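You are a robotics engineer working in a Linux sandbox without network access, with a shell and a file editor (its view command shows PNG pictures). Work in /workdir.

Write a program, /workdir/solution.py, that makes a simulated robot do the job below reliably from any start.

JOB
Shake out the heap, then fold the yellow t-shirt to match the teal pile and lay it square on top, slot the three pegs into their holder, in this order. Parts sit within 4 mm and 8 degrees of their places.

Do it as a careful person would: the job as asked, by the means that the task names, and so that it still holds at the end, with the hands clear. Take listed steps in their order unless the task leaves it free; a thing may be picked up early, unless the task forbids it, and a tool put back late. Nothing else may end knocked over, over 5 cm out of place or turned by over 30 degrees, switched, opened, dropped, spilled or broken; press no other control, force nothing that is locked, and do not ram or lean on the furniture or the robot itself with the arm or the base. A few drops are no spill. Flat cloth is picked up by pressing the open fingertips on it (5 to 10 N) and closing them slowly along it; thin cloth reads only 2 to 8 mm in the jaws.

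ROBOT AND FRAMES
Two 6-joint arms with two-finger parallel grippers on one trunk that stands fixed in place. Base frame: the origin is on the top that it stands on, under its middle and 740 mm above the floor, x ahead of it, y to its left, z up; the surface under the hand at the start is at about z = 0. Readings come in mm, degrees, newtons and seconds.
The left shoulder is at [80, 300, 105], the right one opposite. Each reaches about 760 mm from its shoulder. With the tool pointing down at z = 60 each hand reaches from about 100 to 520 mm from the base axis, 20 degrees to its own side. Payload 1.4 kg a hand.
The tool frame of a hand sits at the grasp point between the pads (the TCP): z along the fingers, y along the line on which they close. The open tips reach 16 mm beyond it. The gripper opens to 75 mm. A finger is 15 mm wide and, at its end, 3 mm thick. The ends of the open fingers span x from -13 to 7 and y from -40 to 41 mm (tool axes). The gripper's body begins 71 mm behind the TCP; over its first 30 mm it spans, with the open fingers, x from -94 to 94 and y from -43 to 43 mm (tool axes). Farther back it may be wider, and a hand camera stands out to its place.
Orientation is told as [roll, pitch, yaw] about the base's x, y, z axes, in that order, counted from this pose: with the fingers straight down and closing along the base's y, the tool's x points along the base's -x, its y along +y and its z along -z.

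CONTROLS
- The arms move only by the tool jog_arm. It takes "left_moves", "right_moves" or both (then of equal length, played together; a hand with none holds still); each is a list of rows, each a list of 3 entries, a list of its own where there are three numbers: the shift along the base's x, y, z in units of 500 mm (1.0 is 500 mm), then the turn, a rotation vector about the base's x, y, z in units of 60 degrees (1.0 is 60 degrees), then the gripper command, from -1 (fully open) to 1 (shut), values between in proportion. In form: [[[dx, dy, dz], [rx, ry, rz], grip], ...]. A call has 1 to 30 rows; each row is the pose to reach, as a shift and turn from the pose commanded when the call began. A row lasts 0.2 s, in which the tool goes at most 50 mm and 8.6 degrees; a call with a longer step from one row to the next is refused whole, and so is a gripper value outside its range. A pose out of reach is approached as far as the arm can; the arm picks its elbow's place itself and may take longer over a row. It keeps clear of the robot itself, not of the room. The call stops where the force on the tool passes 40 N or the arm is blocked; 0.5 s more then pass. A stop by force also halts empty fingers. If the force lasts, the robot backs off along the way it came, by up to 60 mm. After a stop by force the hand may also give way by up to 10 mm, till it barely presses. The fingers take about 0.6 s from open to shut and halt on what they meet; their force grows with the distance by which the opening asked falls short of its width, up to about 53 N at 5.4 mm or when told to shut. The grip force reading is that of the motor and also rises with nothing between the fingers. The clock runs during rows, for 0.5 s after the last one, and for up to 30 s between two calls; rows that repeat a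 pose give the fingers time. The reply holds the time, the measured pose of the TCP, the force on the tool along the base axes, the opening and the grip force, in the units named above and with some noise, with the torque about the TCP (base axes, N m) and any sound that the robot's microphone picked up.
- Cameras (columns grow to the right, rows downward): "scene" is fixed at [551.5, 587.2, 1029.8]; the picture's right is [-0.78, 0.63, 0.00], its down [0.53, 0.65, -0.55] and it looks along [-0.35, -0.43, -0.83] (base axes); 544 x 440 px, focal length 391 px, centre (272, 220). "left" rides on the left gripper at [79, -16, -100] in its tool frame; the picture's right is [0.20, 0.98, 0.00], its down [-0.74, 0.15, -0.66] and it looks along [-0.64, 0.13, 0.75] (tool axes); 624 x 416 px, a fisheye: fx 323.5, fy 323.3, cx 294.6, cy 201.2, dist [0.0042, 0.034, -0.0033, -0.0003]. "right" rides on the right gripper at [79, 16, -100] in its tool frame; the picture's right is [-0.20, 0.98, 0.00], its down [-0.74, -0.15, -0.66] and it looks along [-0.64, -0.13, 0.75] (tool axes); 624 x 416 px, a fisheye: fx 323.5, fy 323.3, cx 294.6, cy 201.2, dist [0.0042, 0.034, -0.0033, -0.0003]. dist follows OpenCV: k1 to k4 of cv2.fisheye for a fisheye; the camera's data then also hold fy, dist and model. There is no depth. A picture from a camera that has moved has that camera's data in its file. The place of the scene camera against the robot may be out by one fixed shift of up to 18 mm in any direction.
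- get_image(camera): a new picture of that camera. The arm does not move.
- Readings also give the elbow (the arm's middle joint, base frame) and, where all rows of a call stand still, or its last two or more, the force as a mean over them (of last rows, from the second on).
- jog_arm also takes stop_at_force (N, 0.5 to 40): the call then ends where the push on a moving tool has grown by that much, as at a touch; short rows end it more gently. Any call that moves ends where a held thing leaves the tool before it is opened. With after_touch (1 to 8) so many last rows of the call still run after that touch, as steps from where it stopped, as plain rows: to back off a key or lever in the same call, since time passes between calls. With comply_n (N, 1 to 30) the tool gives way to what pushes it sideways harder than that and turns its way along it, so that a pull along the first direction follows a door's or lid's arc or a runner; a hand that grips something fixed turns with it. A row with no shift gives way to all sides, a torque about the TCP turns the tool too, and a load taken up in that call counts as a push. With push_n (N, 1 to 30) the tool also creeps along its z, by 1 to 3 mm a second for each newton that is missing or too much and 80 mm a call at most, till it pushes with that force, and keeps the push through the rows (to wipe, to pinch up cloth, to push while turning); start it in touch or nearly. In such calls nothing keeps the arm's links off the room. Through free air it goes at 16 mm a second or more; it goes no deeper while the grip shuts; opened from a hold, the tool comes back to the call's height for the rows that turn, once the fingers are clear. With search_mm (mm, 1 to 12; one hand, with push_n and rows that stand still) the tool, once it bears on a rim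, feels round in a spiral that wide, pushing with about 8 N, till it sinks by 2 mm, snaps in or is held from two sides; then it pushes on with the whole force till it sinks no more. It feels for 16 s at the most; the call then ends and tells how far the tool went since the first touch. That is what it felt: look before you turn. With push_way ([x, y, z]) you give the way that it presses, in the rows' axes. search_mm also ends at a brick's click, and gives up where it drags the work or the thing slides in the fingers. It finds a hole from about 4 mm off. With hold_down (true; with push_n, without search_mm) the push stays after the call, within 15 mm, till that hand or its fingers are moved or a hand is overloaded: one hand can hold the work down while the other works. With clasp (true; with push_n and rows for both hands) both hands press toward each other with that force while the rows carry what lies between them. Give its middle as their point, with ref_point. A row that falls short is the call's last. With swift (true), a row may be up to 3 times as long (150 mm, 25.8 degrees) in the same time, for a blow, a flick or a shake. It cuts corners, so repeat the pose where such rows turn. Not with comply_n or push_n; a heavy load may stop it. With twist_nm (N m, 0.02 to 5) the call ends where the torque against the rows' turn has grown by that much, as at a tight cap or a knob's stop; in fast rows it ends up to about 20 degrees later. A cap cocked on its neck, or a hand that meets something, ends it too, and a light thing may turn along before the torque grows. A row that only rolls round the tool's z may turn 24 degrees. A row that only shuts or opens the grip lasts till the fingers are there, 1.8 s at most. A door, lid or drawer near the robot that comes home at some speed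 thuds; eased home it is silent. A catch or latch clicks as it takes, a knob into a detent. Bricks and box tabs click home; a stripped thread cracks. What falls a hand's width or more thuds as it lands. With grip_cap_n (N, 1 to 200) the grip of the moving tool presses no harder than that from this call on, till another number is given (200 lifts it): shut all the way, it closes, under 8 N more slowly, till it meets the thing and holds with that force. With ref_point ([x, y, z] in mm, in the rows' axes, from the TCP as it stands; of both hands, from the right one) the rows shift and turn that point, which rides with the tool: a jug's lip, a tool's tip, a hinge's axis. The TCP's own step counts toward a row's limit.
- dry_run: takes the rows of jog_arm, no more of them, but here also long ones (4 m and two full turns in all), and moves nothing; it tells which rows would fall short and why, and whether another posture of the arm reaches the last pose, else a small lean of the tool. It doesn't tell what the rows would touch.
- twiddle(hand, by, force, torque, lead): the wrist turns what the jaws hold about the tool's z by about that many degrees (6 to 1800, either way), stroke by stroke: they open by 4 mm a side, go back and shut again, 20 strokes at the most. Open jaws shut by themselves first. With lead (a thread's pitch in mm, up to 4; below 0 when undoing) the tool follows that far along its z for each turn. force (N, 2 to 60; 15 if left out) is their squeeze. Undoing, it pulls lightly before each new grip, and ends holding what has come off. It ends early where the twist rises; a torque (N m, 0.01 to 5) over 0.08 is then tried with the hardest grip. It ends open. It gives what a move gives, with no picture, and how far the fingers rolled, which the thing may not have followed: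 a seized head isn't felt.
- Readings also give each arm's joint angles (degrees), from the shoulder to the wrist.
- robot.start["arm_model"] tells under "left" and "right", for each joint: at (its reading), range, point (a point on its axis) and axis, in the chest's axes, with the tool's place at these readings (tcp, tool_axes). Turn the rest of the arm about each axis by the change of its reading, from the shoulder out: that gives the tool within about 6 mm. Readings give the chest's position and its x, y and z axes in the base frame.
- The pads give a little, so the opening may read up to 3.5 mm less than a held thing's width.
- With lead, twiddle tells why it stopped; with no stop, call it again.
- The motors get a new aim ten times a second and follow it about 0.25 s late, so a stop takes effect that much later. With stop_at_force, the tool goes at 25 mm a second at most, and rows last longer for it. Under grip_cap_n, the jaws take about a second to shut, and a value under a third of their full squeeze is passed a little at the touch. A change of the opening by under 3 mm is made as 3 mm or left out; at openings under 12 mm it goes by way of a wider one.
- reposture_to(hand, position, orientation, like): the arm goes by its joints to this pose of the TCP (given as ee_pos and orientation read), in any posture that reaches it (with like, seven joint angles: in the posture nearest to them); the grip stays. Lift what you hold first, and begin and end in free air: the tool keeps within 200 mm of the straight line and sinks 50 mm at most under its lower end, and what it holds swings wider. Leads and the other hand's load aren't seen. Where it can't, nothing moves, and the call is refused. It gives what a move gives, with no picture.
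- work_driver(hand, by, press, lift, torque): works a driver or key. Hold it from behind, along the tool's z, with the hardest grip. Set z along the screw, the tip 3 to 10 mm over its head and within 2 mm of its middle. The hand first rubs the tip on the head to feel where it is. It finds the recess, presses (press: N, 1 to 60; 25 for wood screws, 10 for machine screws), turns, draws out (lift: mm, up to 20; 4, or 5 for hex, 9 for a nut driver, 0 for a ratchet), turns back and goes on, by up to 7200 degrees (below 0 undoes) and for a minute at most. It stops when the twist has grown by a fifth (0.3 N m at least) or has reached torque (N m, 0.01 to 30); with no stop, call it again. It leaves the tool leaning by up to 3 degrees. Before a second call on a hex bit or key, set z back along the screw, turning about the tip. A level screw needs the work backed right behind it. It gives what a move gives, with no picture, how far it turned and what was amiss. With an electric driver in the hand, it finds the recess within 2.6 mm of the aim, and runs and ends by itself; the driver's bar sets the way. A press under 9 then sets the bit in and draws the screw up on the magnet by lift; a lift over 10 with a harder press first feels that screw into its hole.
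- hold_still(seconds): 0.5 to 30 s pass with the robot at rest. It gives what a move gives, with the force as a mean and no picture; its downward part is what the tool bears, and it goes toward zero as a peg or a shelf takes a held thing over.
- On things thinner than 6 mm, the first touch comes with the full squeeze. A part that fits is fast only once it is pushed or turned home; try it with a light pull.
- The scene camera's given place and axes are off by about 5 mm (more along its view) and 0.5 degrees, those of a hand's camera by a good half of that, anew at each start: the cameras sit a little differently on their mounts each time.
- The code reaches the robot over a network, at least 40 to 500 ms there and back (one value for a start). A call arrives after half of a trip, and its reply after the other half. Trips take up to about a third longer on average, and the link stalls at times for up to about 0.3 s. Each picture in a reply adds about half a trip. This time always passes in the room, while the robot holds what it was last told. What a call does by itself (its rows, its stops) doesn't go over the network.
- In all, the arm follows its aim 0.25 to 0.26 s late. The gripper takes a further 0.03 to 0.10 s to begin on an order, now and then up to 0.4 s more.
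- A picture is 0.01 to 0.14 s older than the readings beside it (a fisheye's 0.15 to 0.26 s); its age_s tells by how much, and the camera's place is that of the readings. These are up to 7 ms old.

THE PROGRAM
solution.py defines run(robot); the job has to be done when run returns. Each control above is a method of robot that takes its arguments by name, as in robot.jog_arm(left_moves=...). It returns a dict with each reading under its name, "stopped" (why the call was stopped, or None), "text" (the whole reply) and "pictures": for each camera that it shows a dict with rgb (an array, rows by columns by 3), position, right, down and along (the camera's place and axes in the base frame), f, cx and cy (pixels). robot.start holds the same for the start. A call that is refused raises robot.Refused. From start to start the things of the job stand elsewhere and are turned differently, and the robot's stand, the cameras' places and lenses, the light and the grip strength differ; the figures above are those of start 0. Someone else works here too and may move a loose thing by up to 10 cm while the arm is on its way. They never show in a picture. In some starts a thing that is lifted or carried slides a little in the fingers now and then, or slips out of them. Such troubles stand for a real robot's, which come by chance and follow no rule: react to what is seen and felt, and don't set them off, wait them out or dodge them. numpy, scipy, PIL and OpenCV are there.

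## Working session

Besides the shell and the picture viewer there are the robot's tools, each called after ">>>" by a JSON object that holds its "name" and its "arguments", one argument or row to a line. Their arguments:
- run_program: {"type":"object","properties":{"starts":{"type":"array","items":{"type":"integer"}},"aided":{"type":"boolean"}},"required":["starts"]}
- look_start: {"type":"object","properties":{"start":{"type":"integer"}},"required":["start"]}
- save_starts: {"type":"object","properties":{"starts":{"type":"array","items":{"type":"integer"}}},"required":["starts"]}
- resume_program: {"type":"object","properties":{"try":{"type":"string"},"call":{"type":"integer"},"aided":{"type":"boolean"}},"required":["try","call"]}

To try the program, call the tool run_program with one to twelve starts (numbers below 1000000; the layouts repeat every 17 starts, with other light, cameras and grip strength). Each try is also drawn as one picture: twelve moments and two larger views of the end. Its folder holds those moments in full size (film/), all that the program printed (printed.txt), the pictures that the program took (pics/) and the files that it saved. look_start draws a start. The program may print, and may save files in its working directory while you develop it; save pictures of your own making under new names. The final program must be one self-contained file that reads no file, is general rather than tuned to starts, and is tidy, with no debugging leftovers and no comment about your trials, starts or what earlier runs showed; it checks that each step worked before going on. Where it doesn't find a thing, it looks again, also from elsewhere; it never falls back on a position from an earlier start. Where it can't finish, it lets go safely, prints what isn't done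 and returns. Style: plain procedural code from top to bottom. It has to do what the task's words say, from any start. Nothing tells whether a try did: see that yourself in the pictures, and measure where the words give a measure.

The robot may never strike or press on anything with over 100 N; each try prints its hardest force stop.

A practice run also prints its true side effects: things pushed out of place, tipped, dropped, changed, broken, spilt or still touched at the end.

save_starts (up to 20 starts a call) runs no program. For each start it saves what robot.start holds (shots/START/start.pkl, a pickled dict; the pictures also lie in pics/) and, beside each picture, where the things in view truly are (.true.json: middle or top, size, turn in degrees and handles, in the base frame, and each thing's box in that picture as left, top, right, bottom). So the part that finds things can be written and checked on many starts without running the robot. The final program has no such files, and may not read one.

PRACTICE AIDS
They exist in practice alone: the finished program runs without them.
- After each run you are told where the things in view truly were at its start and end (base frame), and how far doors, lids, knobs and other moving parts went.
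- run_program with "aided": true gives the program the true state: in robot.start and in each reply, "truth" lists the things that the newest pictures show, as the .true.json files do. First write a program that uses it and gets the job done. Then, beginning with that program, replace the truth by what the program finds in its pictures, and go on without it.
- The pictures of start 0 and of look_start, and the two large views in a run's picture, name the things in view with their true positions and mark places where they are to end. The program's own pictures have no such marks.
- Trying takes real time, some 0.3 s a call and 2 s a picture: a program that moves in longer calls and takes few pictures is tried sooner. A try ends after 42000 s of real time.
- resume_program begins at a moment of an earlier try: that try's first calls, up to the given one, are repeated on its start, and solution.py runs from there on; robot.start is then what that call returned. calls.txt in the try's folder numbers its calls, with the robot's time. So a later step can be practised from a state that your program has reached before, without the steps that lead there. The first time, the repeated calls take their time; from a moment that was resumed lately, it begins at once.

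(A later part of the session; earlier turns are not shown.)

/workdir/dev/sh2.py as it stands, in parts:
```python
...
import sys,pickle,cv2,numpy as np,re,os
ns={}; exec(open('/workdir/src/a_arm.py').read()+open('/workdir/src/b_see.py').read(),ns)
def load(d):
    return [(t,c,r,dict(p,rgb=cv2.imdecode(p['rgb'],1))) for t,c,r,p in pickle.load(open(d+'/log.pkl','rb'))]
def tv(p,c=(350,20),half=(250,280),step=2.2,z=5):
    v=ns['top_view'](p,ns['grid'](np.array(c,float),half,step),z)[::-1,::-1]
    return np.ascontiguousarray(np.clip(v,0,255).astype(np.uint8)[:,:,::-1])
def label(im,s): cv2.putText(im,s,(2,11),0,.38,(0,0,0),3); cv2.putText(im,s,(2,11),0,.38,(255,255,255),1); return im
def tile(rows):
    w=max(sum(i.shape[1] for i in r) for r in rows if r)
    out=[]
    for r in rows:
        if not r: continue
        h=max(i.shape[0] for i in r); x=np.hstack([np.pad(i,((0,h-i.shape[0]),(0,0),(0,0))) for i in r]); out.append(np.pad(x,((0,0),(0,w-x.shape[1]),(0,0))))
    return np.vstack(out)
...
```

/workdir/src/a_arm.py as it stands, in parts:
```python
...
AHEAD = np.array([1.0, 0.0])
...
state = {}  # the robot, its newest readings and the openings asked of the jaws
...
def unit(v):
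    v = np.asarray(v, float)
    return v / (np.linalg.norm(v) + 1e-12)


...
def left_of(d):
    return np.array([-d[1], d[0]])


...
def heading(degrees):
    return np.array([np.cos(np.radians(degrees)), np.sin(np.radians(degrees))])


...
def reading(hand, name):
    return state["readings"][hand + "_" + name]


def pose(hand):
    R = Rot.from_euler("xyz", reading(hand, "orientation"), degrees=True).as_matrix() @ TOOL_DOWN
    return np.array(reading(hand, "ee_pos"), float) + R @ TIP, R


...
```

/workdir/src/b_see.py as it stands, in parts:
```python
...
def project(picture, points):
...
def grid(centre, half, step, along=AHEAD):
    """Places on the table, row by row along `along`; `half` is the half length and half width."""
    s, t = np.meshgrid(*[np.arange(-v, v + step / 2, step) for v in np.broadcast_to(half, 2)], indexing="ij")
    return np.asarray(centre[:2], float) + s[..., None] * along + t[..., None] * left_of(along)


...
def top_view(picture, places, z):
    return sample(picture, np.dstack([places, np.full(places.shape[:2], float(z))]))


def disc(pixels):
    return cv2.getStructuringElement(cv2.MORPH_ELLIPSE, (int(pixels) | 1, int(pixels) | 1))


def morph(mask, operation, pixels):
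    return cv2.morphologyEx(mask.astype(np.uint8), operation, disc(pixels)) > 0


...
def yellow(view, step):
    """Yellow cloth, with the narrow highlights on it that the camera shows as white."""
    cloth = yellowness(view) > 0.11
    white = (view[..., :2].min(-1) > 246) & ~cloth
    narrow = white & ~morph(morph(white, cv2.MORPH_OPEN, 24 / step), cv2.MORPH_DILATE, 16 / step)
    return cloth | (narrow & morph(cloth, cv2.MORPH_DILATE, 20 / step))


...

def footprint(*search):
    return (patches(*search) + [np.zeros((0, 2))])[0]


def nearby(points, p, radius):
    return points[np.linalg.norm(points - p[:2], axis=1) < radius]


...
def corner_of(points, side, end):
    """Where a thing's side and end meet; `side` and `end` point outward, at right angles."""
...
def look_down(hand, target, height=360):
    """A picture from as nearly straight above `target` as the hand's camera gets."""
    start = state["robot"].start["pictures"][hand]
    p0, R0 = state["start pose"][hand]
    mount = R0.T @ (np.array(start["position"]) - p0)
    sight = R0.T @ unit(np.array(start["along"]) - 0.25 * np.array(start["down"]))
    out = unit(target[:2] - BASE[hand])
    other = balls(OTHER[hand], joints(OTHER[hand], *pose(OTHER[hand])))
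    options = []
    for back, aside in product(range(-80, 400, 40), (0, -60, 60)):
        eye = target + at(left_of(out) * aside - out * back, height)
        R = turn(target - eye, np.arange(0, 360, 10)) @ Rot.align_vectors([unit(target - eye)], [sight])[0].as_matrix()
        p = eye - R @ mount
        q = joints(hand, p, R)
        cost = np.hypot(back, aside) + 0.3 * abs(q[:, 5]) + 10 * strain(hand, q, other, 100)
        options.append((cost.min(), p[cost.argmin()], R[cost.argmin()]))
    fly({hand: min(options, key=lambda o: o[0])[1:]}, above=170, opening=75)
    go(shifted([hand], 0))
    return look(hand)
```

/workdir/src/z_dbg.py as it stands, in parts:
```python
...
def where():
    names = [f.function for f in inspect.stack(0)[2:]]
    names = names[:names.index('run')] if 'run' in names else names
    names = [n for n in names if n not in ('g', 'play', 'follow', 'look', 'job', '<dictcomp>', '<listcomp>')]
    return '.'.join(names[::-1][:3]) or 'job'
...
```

View /tmp/a.jpg

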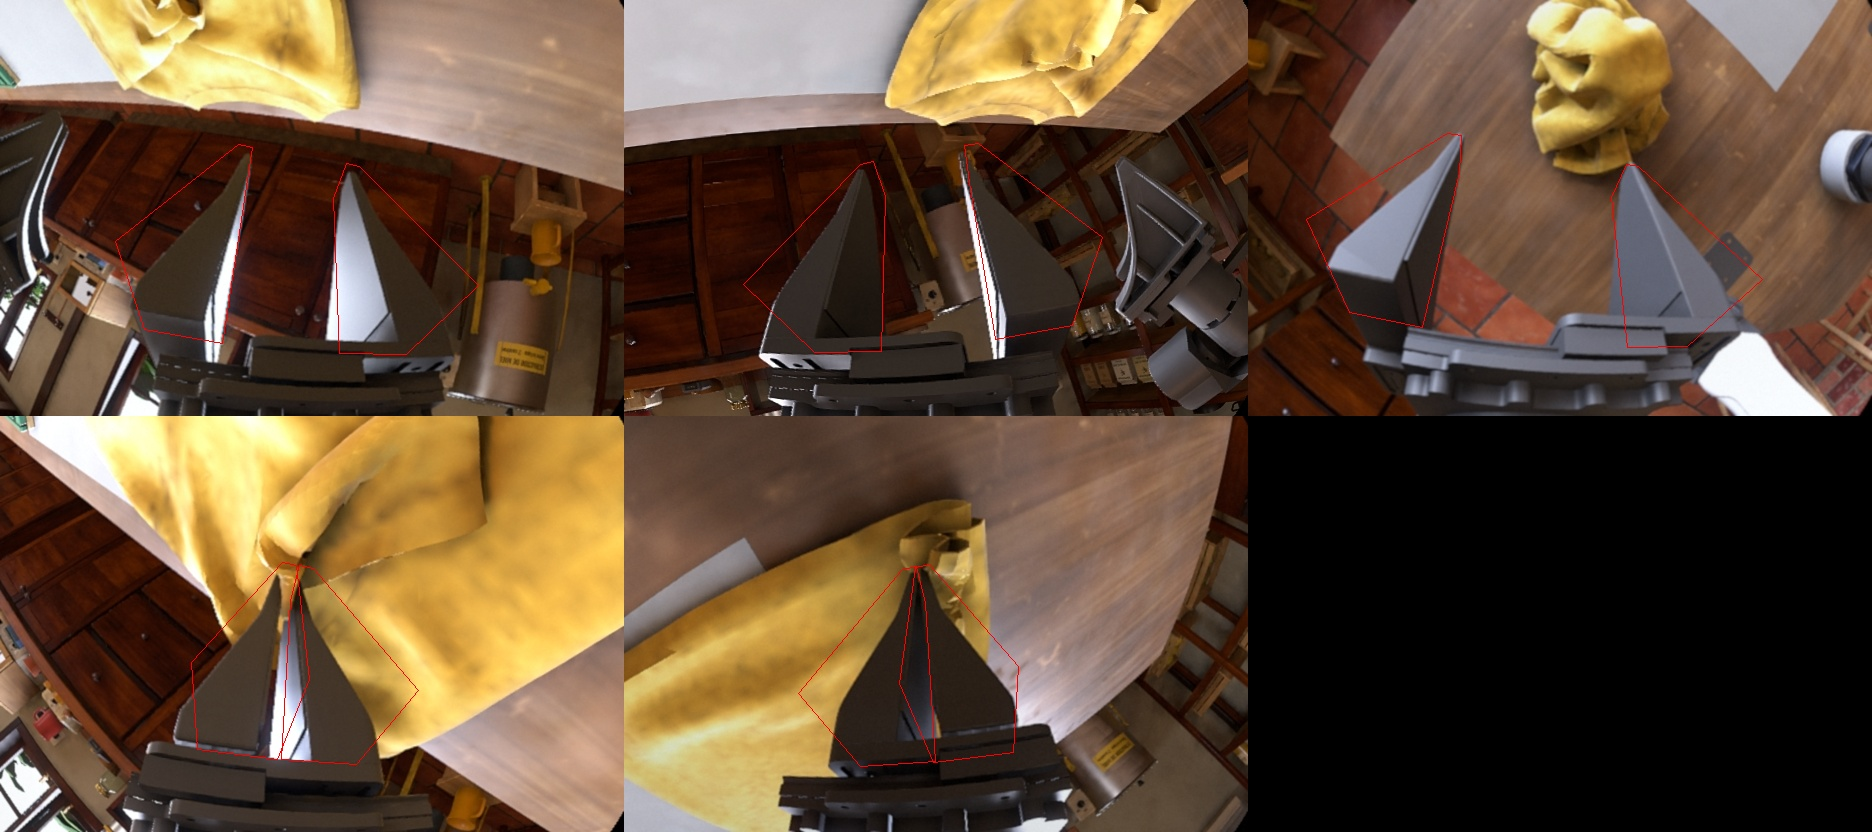

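```bash
cd /workdir; cp -r src old/src_016; python - <<'E'
import re
s=open('src/b_see.py').read()
s=s.replace('''def footprint(*search):''','''def in_view(picture, hand, places, z):
    """Which places a hand's picture shows, clear of its own fingers."""
    p, R = pose(hand)
    free = np.zeros(np.shape(picture["rgb"]), np.float32)
    free[2:-90, 2:-2] = 1
    for side in (1, -1):
        corners = [(x, side * (reading(hand, "grip_width") / 2 + y), depth) for depth, width, thickness in
                   ((2, 10, 5), (-35, 15, 12), (-75, 22, 28)) for x in (-width, width) for y in (-2, thickness)]
        pixels = np.column_stack(project(picture, p + np.array(corners) @ R.T)).astype(np.int32)
        cv2.fillConvexPoly(free, cv2.convexHull(pixels), (0, 0, 0))
    return top_view(dict(picture, rgb=free), places, z)[..., 0] > 0.99


def raster(points, centre, half, step, along=AHEAD):
    """Which cells of a grid hold points."""
    mask = np.zeros(grid(centre, half, step).shape[:2], bool)
    cells = np.rint(((points - centre[:2]) @ np.column_stack([along, left_of(along)]) + half) / step).astype(int)
    cells = cells[((cells >= 0) & (cells < mask.shape)).all(1)]
    mask[cells[:, 0], cells[:, 1]] = True
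    return mask


def offset(picture, hand, colour, heights, outline, p, guess):
    """By how much a hand's picture shows a known outline shifted around p, and how well the two agree then."""
    step, half, reach = 2.5, 100, 40
    places = grid(p + guess, half, step)
    seen = np.all([colour(top_view(picture, places, z), step) for z in heights], 0)
    weight = np.exp(-((places - p - guess) ** 2).sum(-1) / 2 / 55 ** 2)
    weight *= np.all([in_view(picture, hand, places, z) for z in heights], 0)
    known = raster(outline, p, half + reach, step)
    agreed = cv2.matchTemplate(np.float32(2 * known - 1), np.float32((2 * seen - 1) * weight), cv2.TM_CCORR)
    agreed /= weight.sum() + 1
    shifts = -grid((0, 0), reach, step)
    best = np.unravel_index((agreed - (shifts ** 2).sum(-1) / 150 ** 2).argmax(), agreed.shape)
    state['offset'] = places, seen, weight  #dbg
    return guess + shifts[best], agreed[best]


def footprint(*search):''')
s=s.replace('''0.25 * np.array(start["down"])''','''0.15 * np.array(start["down"])''')
open('src/b_see.py','w').write(s)
E
cat > dev/reg.py <<'E'
import sys; sys.path.insert(0,'/workdir/dev')
from sh2 import *
import re
rows=[]; pat=sys.argv[1]
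for d in sys.argv[2:]:
    L=load(d); txt=open(d+'/log.txt').read()
    ref=[(m[1],np.array(m[2].split(),float),np.array(m[3].split(),float)) for m in re.finditer(r'refine (\w+) \[(.*?)\] \[(.*?)\]',txt)]
    k=0; row=[]; shift=np.zeros(2); last=None
    for t,c,r,p in L:
        if c=='scene' and 'see_shirt' in t: out=ns['footprint'](p,ns['yellow'],(350,80),(290,480),2,(1,10)); seenh=set()
        if t.startswith('take_heap.look_down'): out=ns['footprint'](p,ns['yellow'],out.mean(0),280,1.5,(1,6))
        if t.endswith('pinch') and k<len(ref):
            h,P,ch=ref[k]; k+=1
            if h in seenh or not re.search(pat,t): continue
            seenh.add(h); ns['state']['readings']=r; R=ns['pose'](h)[1]; fl=1+10*abs(R[2,0])
            sh,ag=ns['offset'](p,h,ns['yellow'],(fl,fl+(12 if 'half' in t else 6)),out,P,np.zeros(2))
            pl,seen,w=ns['state']['offset']; pl=ns['grid'](P,100,1.25)
            im=np.clip(ns['top_view'](p,pl,fl+3),0,255).astype(np.uint8)[:,:,::-1].copy()
            m=ns['morph'](ns['raster'](out+sh,P,100,2.5),cv2.MORPH_CLOSE,3); m=cv2.resize(m.astype(np.uint8),im.shape[:2],interpolation=0)
            cv2.drawContours(im,cv2.findContours(m,cv2.RETR_LIST,1)[0],-1,(255,0,0),1)
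            im[cv2.resize(w,im.shape[:2],interpolation=0)==0]//=2
            im=np.ascontiguousarray(im[::-1,::-1]); row.append(label(im,'%s%s %s %d,%d %.2f'%(d.split('start')[1],h[0],t[:6],*sh,ag)))
    rows.append(row)
cv2.imwrite('/tmp/a.jpg',tile(rows),[1,88])
E
python dev/reg.py 'heap|hem|side|half' runs/016_start{1,4,8,13,15,3,0}
```

```text
(no output)
```

View /tmp/a.jpg

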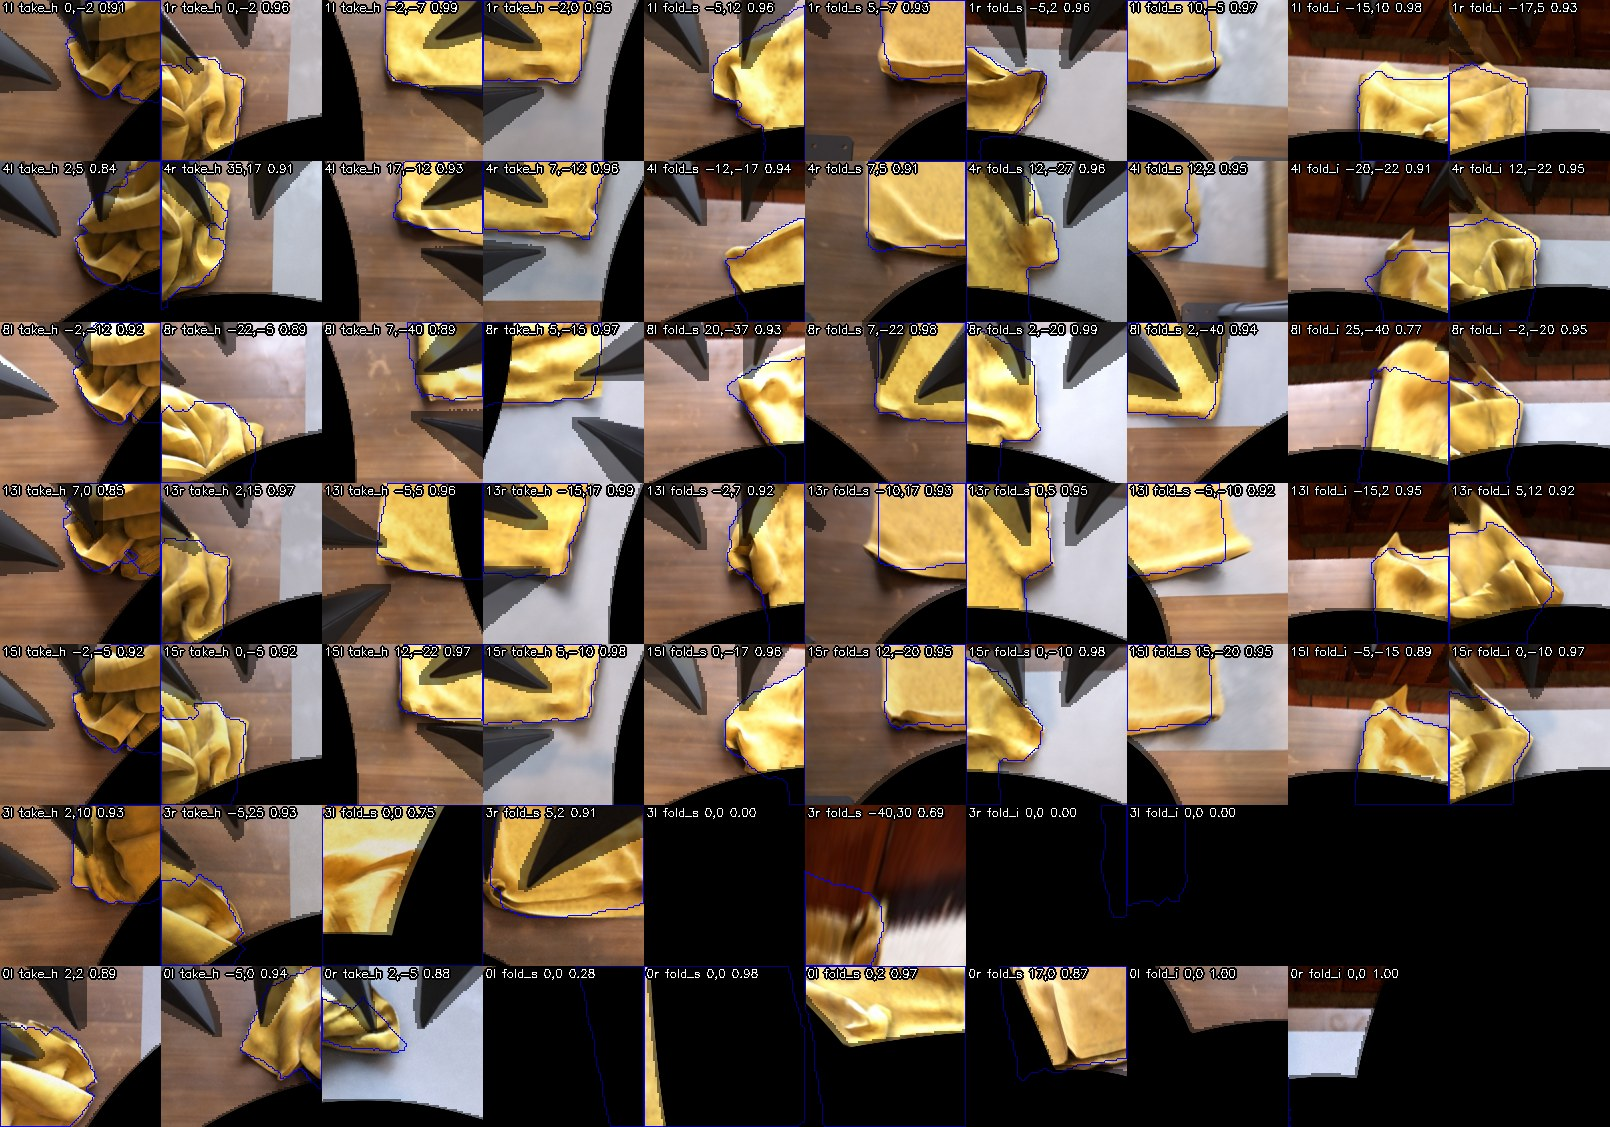

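```bash
cd /workdir; python - <<'E'
import sys,glob; sys.path.insert(0,'dev')
from sh2 import *
row=[];row2=[]
for d in ['runs/016_start%d'%s for s in (1,4,8,13,15,16,2,3,5,0)]+['runs/014_start%d'%s for s in (18,21,25,2)]:
    L=load(d); S=[e for e in L if e[0].startswith('survey') and e[1]=='left'][:2]
    row.append(label(tv(S[0][3],(460,15),(130,130),1),d[5:]))
    if len(S)>1: row2.append(label(tv(S[1][3],(530,0),(90,130),1),d[5:]))
cv2.imwrite('/tmp/a.jpg',tile([row[:7],row[7:],row2[:7],row2[7:]]),[1,92])
E
ls runs/00[456]_start{2,3}/ | grep -i -E "left|right|pkl" | head -40
```

```text
log.pkl
v003_heap-down_left.jpg
v004_heap-down_right.jpg
v006_heap-shut_left.jpg
v007_heap-shut_right.jpg
v021_it1_left.jpg
v022_it1_right.jpg
v025_hem-down_left.jpg
v026_hem-down_right.jpg
v028_hem-shut_left.jpg
v029_hem-shut_right.jpg
v035_hem-held_left.jpg
v036_hem-held_right.jpg
v039_hem-off_left.jpg
v040_hem-off_right.jpg
v043_it2_left.jpg
v044_it2_right.jpg
v047_sleeve-down_left.jpg
v049_sleeve-shut_left.jpg
v051_sleeve-held_left.jpg
v054_sleeve-off_left.jpg
v058_corner-down_left.jpg
v060_corner-shut_left.jpg
v062_corner-held_left.jpg
v065_corner-off_left.jpg
v069_side_left.jpg
v070_side_right.jpg
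v073_sleeve-down_right.jpg
v075_sleeve-shut_right.jpg
v077_sleeve-held_right.jpg
v080_sleeve-off_right.jpg
v084_corner-down_right.jpg
v086_corner-shut_right.jpg
v088_corner-held_right.jpg
v091_corner-off_right.jpg
v095_side_left.jpg
v096_side_right.jpg
log.pkl
v003_heap-down_left.jpg
v004_heap-down_right.jpg
```

View /tmp/a.jpg

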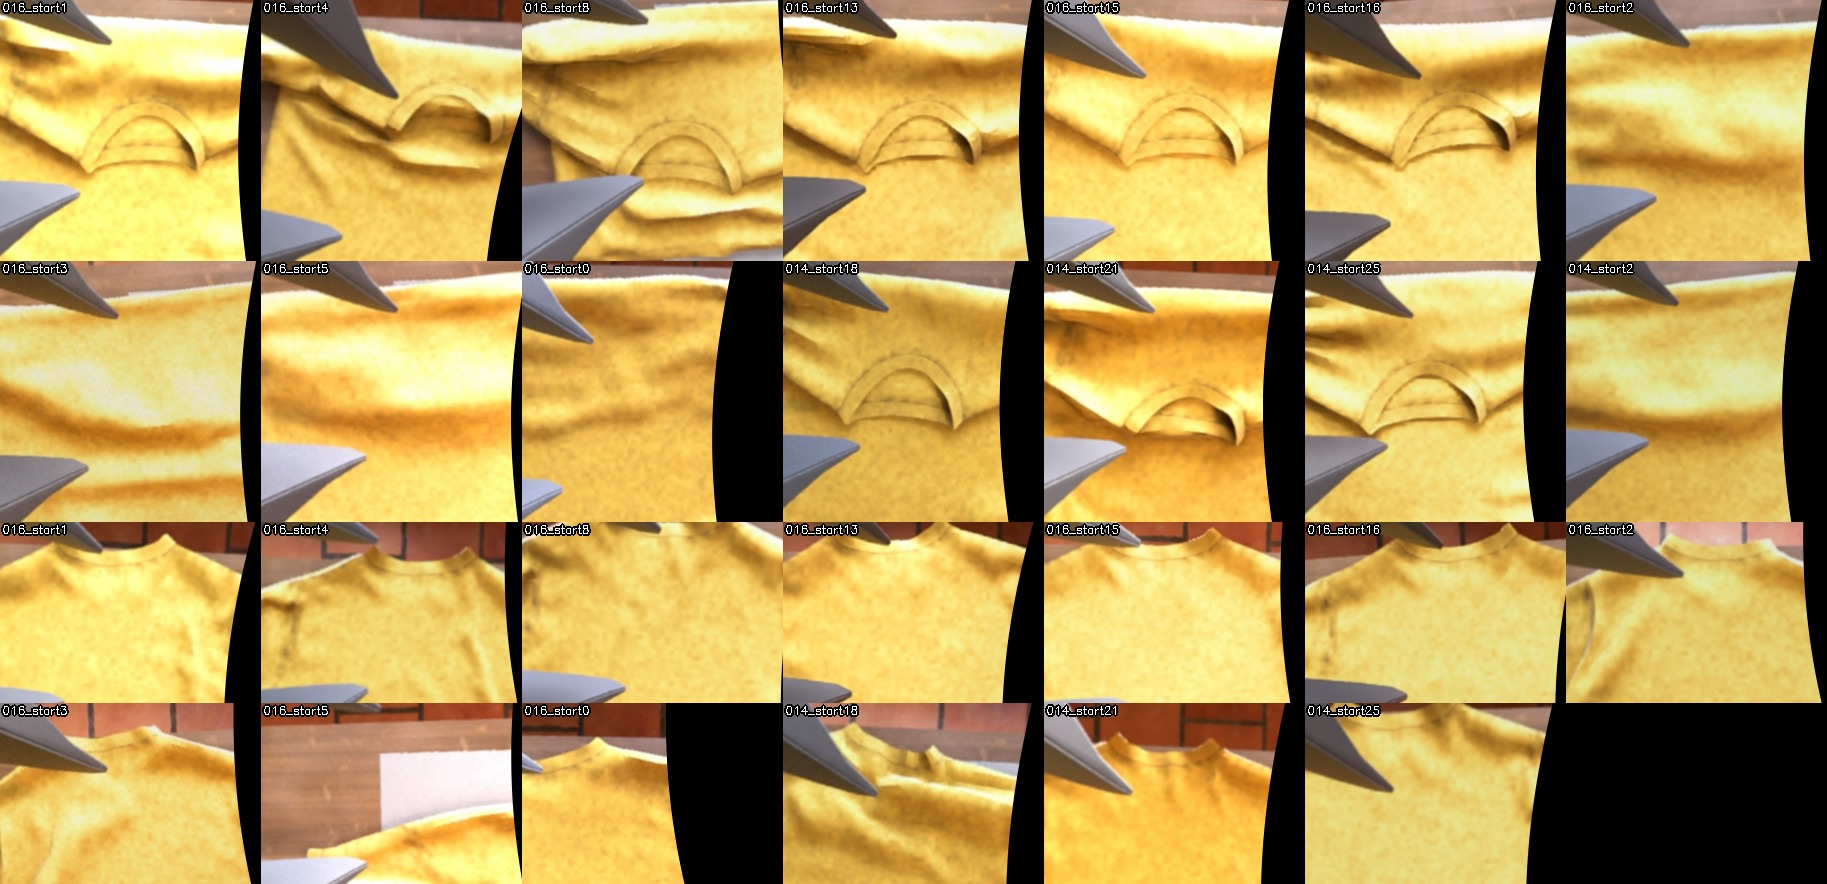

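```bash
cd /workdir; cat > /tmp/new.py <<'E'
def neckline(picture, hand, centre, half, opening, z):
    """How clearly a hand's picture shows the front collar's arc, open toward `opening`, and where."""
    places = grid(centre, np.add(half, 70), 1, opening)
    view = top_view(picture, places, z)
    cloth = morph(yellow(view, 1) & in_view(picture, hand, places, z), cv2.MORPH_ERODE, 9)
    shade = np.log(view[..., 1] + view[..., 2] + 20)
    s, t = np.mgrid[-12:13, -12:13]
    scores = []
    for depth in (42, 54, 66):
        lines = []
        for u in np.linspace(-0.9, 0.9, 11):
            normal = unit([1, -2 * u * depth / 55])
            across, along = (s * normal[0] + t * normal[1]) / 1.3, (s * normal[1] - t * normal[0]) / 4.5
            kernel = (across ** 2 - 1) * np.exp(-(across ** 2 + along ** 2) / 2)
            dark = cv2.dilate(cv2.filter2D(shade, -1, kernel - kernel.mean()) * cloth, disc(7))
            lines.append(np.roll(dark, (-round(depth * u * u), -round(55 * u)), (0, 1))[70:-70, 70:-70])
        scores.append(np.percentile(lines, 25, axis=0))
    score = np.max(scores, 0)
    return score.max(), places[70:-70, 70:-70][np.unravel_index(score.argmax(), score.shape)]


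def find_hem(points):
    """Middle of the hem, direction toward the collar, and how well the outline of the lower body fits there."""
    s, t = np.mgrid[-28:124:4, -188:192:4]
    depth = np.minimum(s, 160 - abs(t))
    weight = np.where(depth > 8, 0.2 + (depth < 36), 0) - 1.0 * (depth < -8)
    weight *= 1 + np.exp(-np.hypot(s, 160 - abs(t)) / 40) * 3
    centre, found = points.mean(0), []
    for degrees in range(0, 360, 4):
        along = heading(degrees)
        fits = cv2.matchTemplate(np.float32(raster(points, centre, 340, 4, along)), np.float32(weight), cv2.TM_CCORR)
        row, column = np.unravel_index(fits.argmax(), fits.shape)
        hem = centre + along * (4 * row + 28 - 340) + left_of(along) * (4 * column + 188 - 340)
        found.append((fits.max() / weight[weight > 0].sum(), hem, along))
    fit, hem, along = max(found, key=lambda f: f[0])
    corners = [hem_corner(points, hem, along, side * left_of(along)) for side in (1, -1)]
    return np.mean(corners, 0), -left_of(unit(corners[0] - corners[1])), fit, np.linalg.norm(corners[0] - corners[1])


def hem_corner(points, hem, along, side):
    return corner_of(np.vstack([nearby(points, hem + side * 150 + along * 10, 50), hem + side * 130 + along * 30]), side, -along)
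E
cat > dev/face.py <<'E'
import sys,glob,time; sys.path.insert(0,'/workdir/dev')
from sh2 import *
exec(open('/tmp/new.py').read(),ns)
for d in sorted(glob.glob('/workdir/runs/01[46]_start*')):
    L=load(d); out=[]
    for t,c,r,p in L:
        if c=='scene' and 'see_shirt' in t:
            pts=ns['footprint'](p,ns['yellow'],(350,80),(290,480),2,(3,)); t0=time.time(); hem,al,fit,w=ns['find_hem'](pts)
            if len(out)<9: out.append('H%.2f/%.0f/%.0f/%.0f'%(fit,ns['angle'](al),w,((pts-hem)@al).max()))
        if t.startswith('survey') and c=='left' and len(out)<7:
            ns['state']['readings']=r; L_=((pts-hem)@al).max()
            out.append('N[%.2f %.2f]'%tuple(ns['neckline'](p,c,hem+al*(L_-85),(65,50),s*al,8)[0] for s in(-1,1)))
    print(d[-11:],*out[:8])
print(time.time()-t0)
E
python dev/face.py
```

```text
/014_start1 H0.59/-148/285/133 H1.00/-3/319/299 N[2.53 0.76] N[0.31 0.29] H1.00/-1/326/438 H0.88/156/294/437 H0.86/-91/345/201 H0.65/180/280/205
014_start13 H0.55/14/278/147 H1.00/-6/305/285 N[5.65 0.53] N[0.33 0.28] H1.00/2/320/435 H0.89/168/334/399 H0.87/89/351/202 H0.60/-175/279/200
014_start15 H0.59/19/273/143 H1.00/-0/314/288 N[3.25 1.21] N[0.30 0.30] H1.00/-0/328/448 H0.85/-80/346/301 H0.85/-83/345/199 H0.65/-76/280/210
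014_start16 H0.70/75/279/187 H1.00/-6/318/297 N[4.68 1.23] N[0.30 0.25] H1.00/-1/316/454 H0.91/-168/305/435 H0.86/-84/339/245 H0.71/6/251/230
014_start18 H0.64/74/281/184 H1.00/-1/320/288 N[2.35 0.90] N[0.37 0.44] H1.00/-3/311/440 H0.92/164/309/418 H0.88/-88/345/204 H0.65/-15/280/202
/014_start2 H0.66/180/285/172 H1.00/5/323/284 N[0.29 0.31] H1.00/89/315/355
014_start21 H0.54/41/295/129 H1.00/3/316/271 N[3.09 0.36] N[0.27 0.23] H0.89/167/329/447 H0.85/85/351/280 H0.87/-79/349/212
014_start25 H0.59/-179/281/173 H1.00/-0/318/284 N[4.52 0.55] N[0.28 0.24] H1.00/-0/329/449 H0.81/168/281/416 H0.81/84/343/223 H0.63/0/283/195
/014_start3 H0.73/52/279/160 H1.00/1/318/311 N[0.51 0.42] H0.98/-1/312/368
/014_start4 H0.85/-154/288/154 H1.00/8/319/285 N[2.20 3.44] N[0.33 0.36] H1.00/-1/330/439 H0.95/171/319/423 H0.86/93/354/206 H0.69/85/290/221
/014_start5 H0.60/-153/271/135 H1.00/3/322/280 N[0.40 0.41] H1.00/85/314/329 N[0.33 0.31] H1.00/3/321/418 H0.90/-161/333/400
/014_start8 H0.59/25/281/139 H1.00/10/317/280 N[1.48 0.58] N[0.26 0.28] H1.00/-2/330/440
/016_start0 H0.59/50/273/141 H0.81/-146/296/188 H1.00/7/320/319 N[0.32 0.33] H0.98/90/316/306 H1.00/13/319/446 N[0.37 0.30] H1.00/13/321/435
/016_start1 H0.58/-148/287/132 H1.00/-3/320/282 N[2.95 0.41] H1.00/2/320/442 N[0.44 0.35] H1.00/4/320/430 H0.89/167/342/422 H0.87/-80/350/221
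016_start12 H0.90/-137/295/144 H0.78/-176/276/172 H0.88/85/302/419 N[0.27 0.27] H0.91/-138/302/412 N[0.41 1.02] H0.91/91/321/234 H0.88/90/321/227
016_start13 H0.56/14/278/146 H1.00/-6/309/279 N[3.99 0.47] H1.00/5/319/439 N[0.44 0.34] H0.86/-87/355/281 H0.86/-87/358/199 H0.66/-177/280/210
016_start15 H0.59/16/276/140 H1.00/-1/318/295 N[2.50 0.93] H1.00/2/330/442 N[0.28 0.30] H1.00/3/330/422 H0.88/162/333/412 H0.87/-87/353/212
016_start16 H0.70/75/280/187 H1.00/-7/319/302 N[2.94 1.75] H1.00/-2/327/446 N[0.25 0.31] H1.00/-4/328/429 H0.93/-168/348/448 H0.85/88/350/193
/016_start2 H0.66/179/288/173 H1.00/2/322/290 N[0.31 0.26] H0.95/90/312/298 H1.00/-3/316/445 N[0.33 0.30] H0.96/162/336/416
/016_start3 H0.74/52/280/159 H1.00/4/317/297 N[0.47 0.44] H0.95/84/308/264 H1.00/2/303/458 N[0.45 0.36] H1.00/3/304/442 H0.85/-87/362/259
/016_start4 H0.86/-156/289/152 H1.00/-6/320/334 N[1.59 2.42] H1.00/0/328/435 N[0.67 0.37] H0.87/-87/360/302 H0.87/-84/340/219 H0.68/-164/280/214
/016_start5 H0.60/-153/271/135 H1.00/4/322/290 N[0.37 0.28] H0.96/85/313/294 H0.85/-157/335/359 N[0.15 0.03] H0.89/-155/333/363
/016_start6 H0.63/46/274/142 H0.82/-38/331/267 N[0.34 0.16] H0.86/-81/342/193 H0.93/-165/306/316 N[0.32 0.30]
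/016_start8 H0.59/-161/279/147 H1.00/4/312/262 N[2.81 0.47] H1.00/-3/323/438 N[0.29 0.32] H1.00/-3/324/417 H0.86/-98/354/277 H0.86/-100/354/187
0.14792895317077637
```

```bash
cd /workdir; python - <<'E'
import sys,glob,json,pickle; sys.path.insert(0,'dev')
from sh2 import *
for H in ((12,50),(18,39),(22,42),(30,40),(38,)):
    E=[]
    for d in sorted(glob.glob('runs/016_start*')):
        t,c,r,p=[e for e in load(d) if 'see_pile' in e[0]][0]
        T=[t for t in r['truth'] if 'teal' in t['name'] and t['centre'][2]>30][0]
        b=ns['box_of'](ns['footprint'](p,ns['teal'],(300,-400),330,2,H))
        E.append([*(b[0]-T['centre'][:2]),ns['angle'](b[1])-T['yaw']+90,b[2],b[3]])
    print(H,np.mean(E,0).round(1),np.std(E,0).round(1))
E
```

```text
(12, 50) [  5.2  -8.2  -0.8 211.9 176.1] [ 5.3 16.5  1.6  6.2  5.2]
(18, 39) [  4.6  -9.1  -0.9 221.1 187.4] [ 6.3 19.2  1.7  6.3 12. ]
(22, 42) [  5.7  -7.5  -0.6 220.1 187.9] [ 5.6 16.7  0.9  6.9 12.1]
(30, 40) [  6.   -6.8  -0.6 224.5 194. ] [ 5.2 15.5  0.8  9.1 17.1]
(38,) [  6.6  -5.5  -0.4 228.9 199.5] [ 5.4 14.   0.9 12.1 21.6]
```

```bash
cd /workdir; python - <<'E'
import sys,glob,json,pickle; sys.path.insert(0,'dev')
from sh2 import *
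row=[]
for d in sorted(glob.glob('runs/016_start*')):
    t,c,r,p=[e for e in load(d) if 'see_pile' in e[0]][0]
    T=[t for t in r['truth'] if 'teal' in t['name'] and t['centre'][2]>30][0]
    pts=ns['footprint'](p,ns['teal'],(300,-400),330,2,(22,42)); b=ns['box_of'](pts)
    print(d[-7:],np.round([*(b[0]-T['centre'][:2]),ns['angle'](b[1])-T['yaw']+90,b[2],b[3]],1))
    im=tv(p,T['centre'][:2],(180,180),1.5,40); m=cv2.resize(ns['raster'](pts,np.array(T['centre'][:2]),180,3).astype(np.uint8),im.shape[:2],interpolation=0)[::-1,::-1].copy()
    cv2.drawContours(im,cv2.findContours(m,cv2.RETR_LIST,1)[0],-1,(0,0,255),1); row.append(label(im,d[-7:]))
cv2.imwrite('/tmp/a.jpg',tile([row[:6],row[6:]]),[1,92])
E
```

```text
_start0 [  9. -43.  -2. 222. 196.]
_start1 [ 10.5 -12.5  -1.9 211.6 204.8]
start12 [ 7.000e+00  1.000e-01 -7.000e-01  2.280e+02  1.825e+02]
start13 [ 8.700e+00 -4.600e+00 -1.000e-01  2.135e+02  1.784e+02]
start15 [  0.  -1.   1. 220. 182.]
start16 [  0.6  -8.9  -0.8 224.9 189.1]
_start2 [  8.   3.  -0. 212. 176.]
_start3 [  3. -14.  -1. 226. 176.]
_start4 [ -4.   21.   -1.6 225.9 187.9]
_start5 [ 12.5 -33.2  -0.7 211.1 218.1]
_start6 [ 14.4  -7.5   0.6 231.  182.3]
_start8 [-1.200e+00  1.030e+01 -1.000e-01  2.148e+02  1.818e+02]
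```

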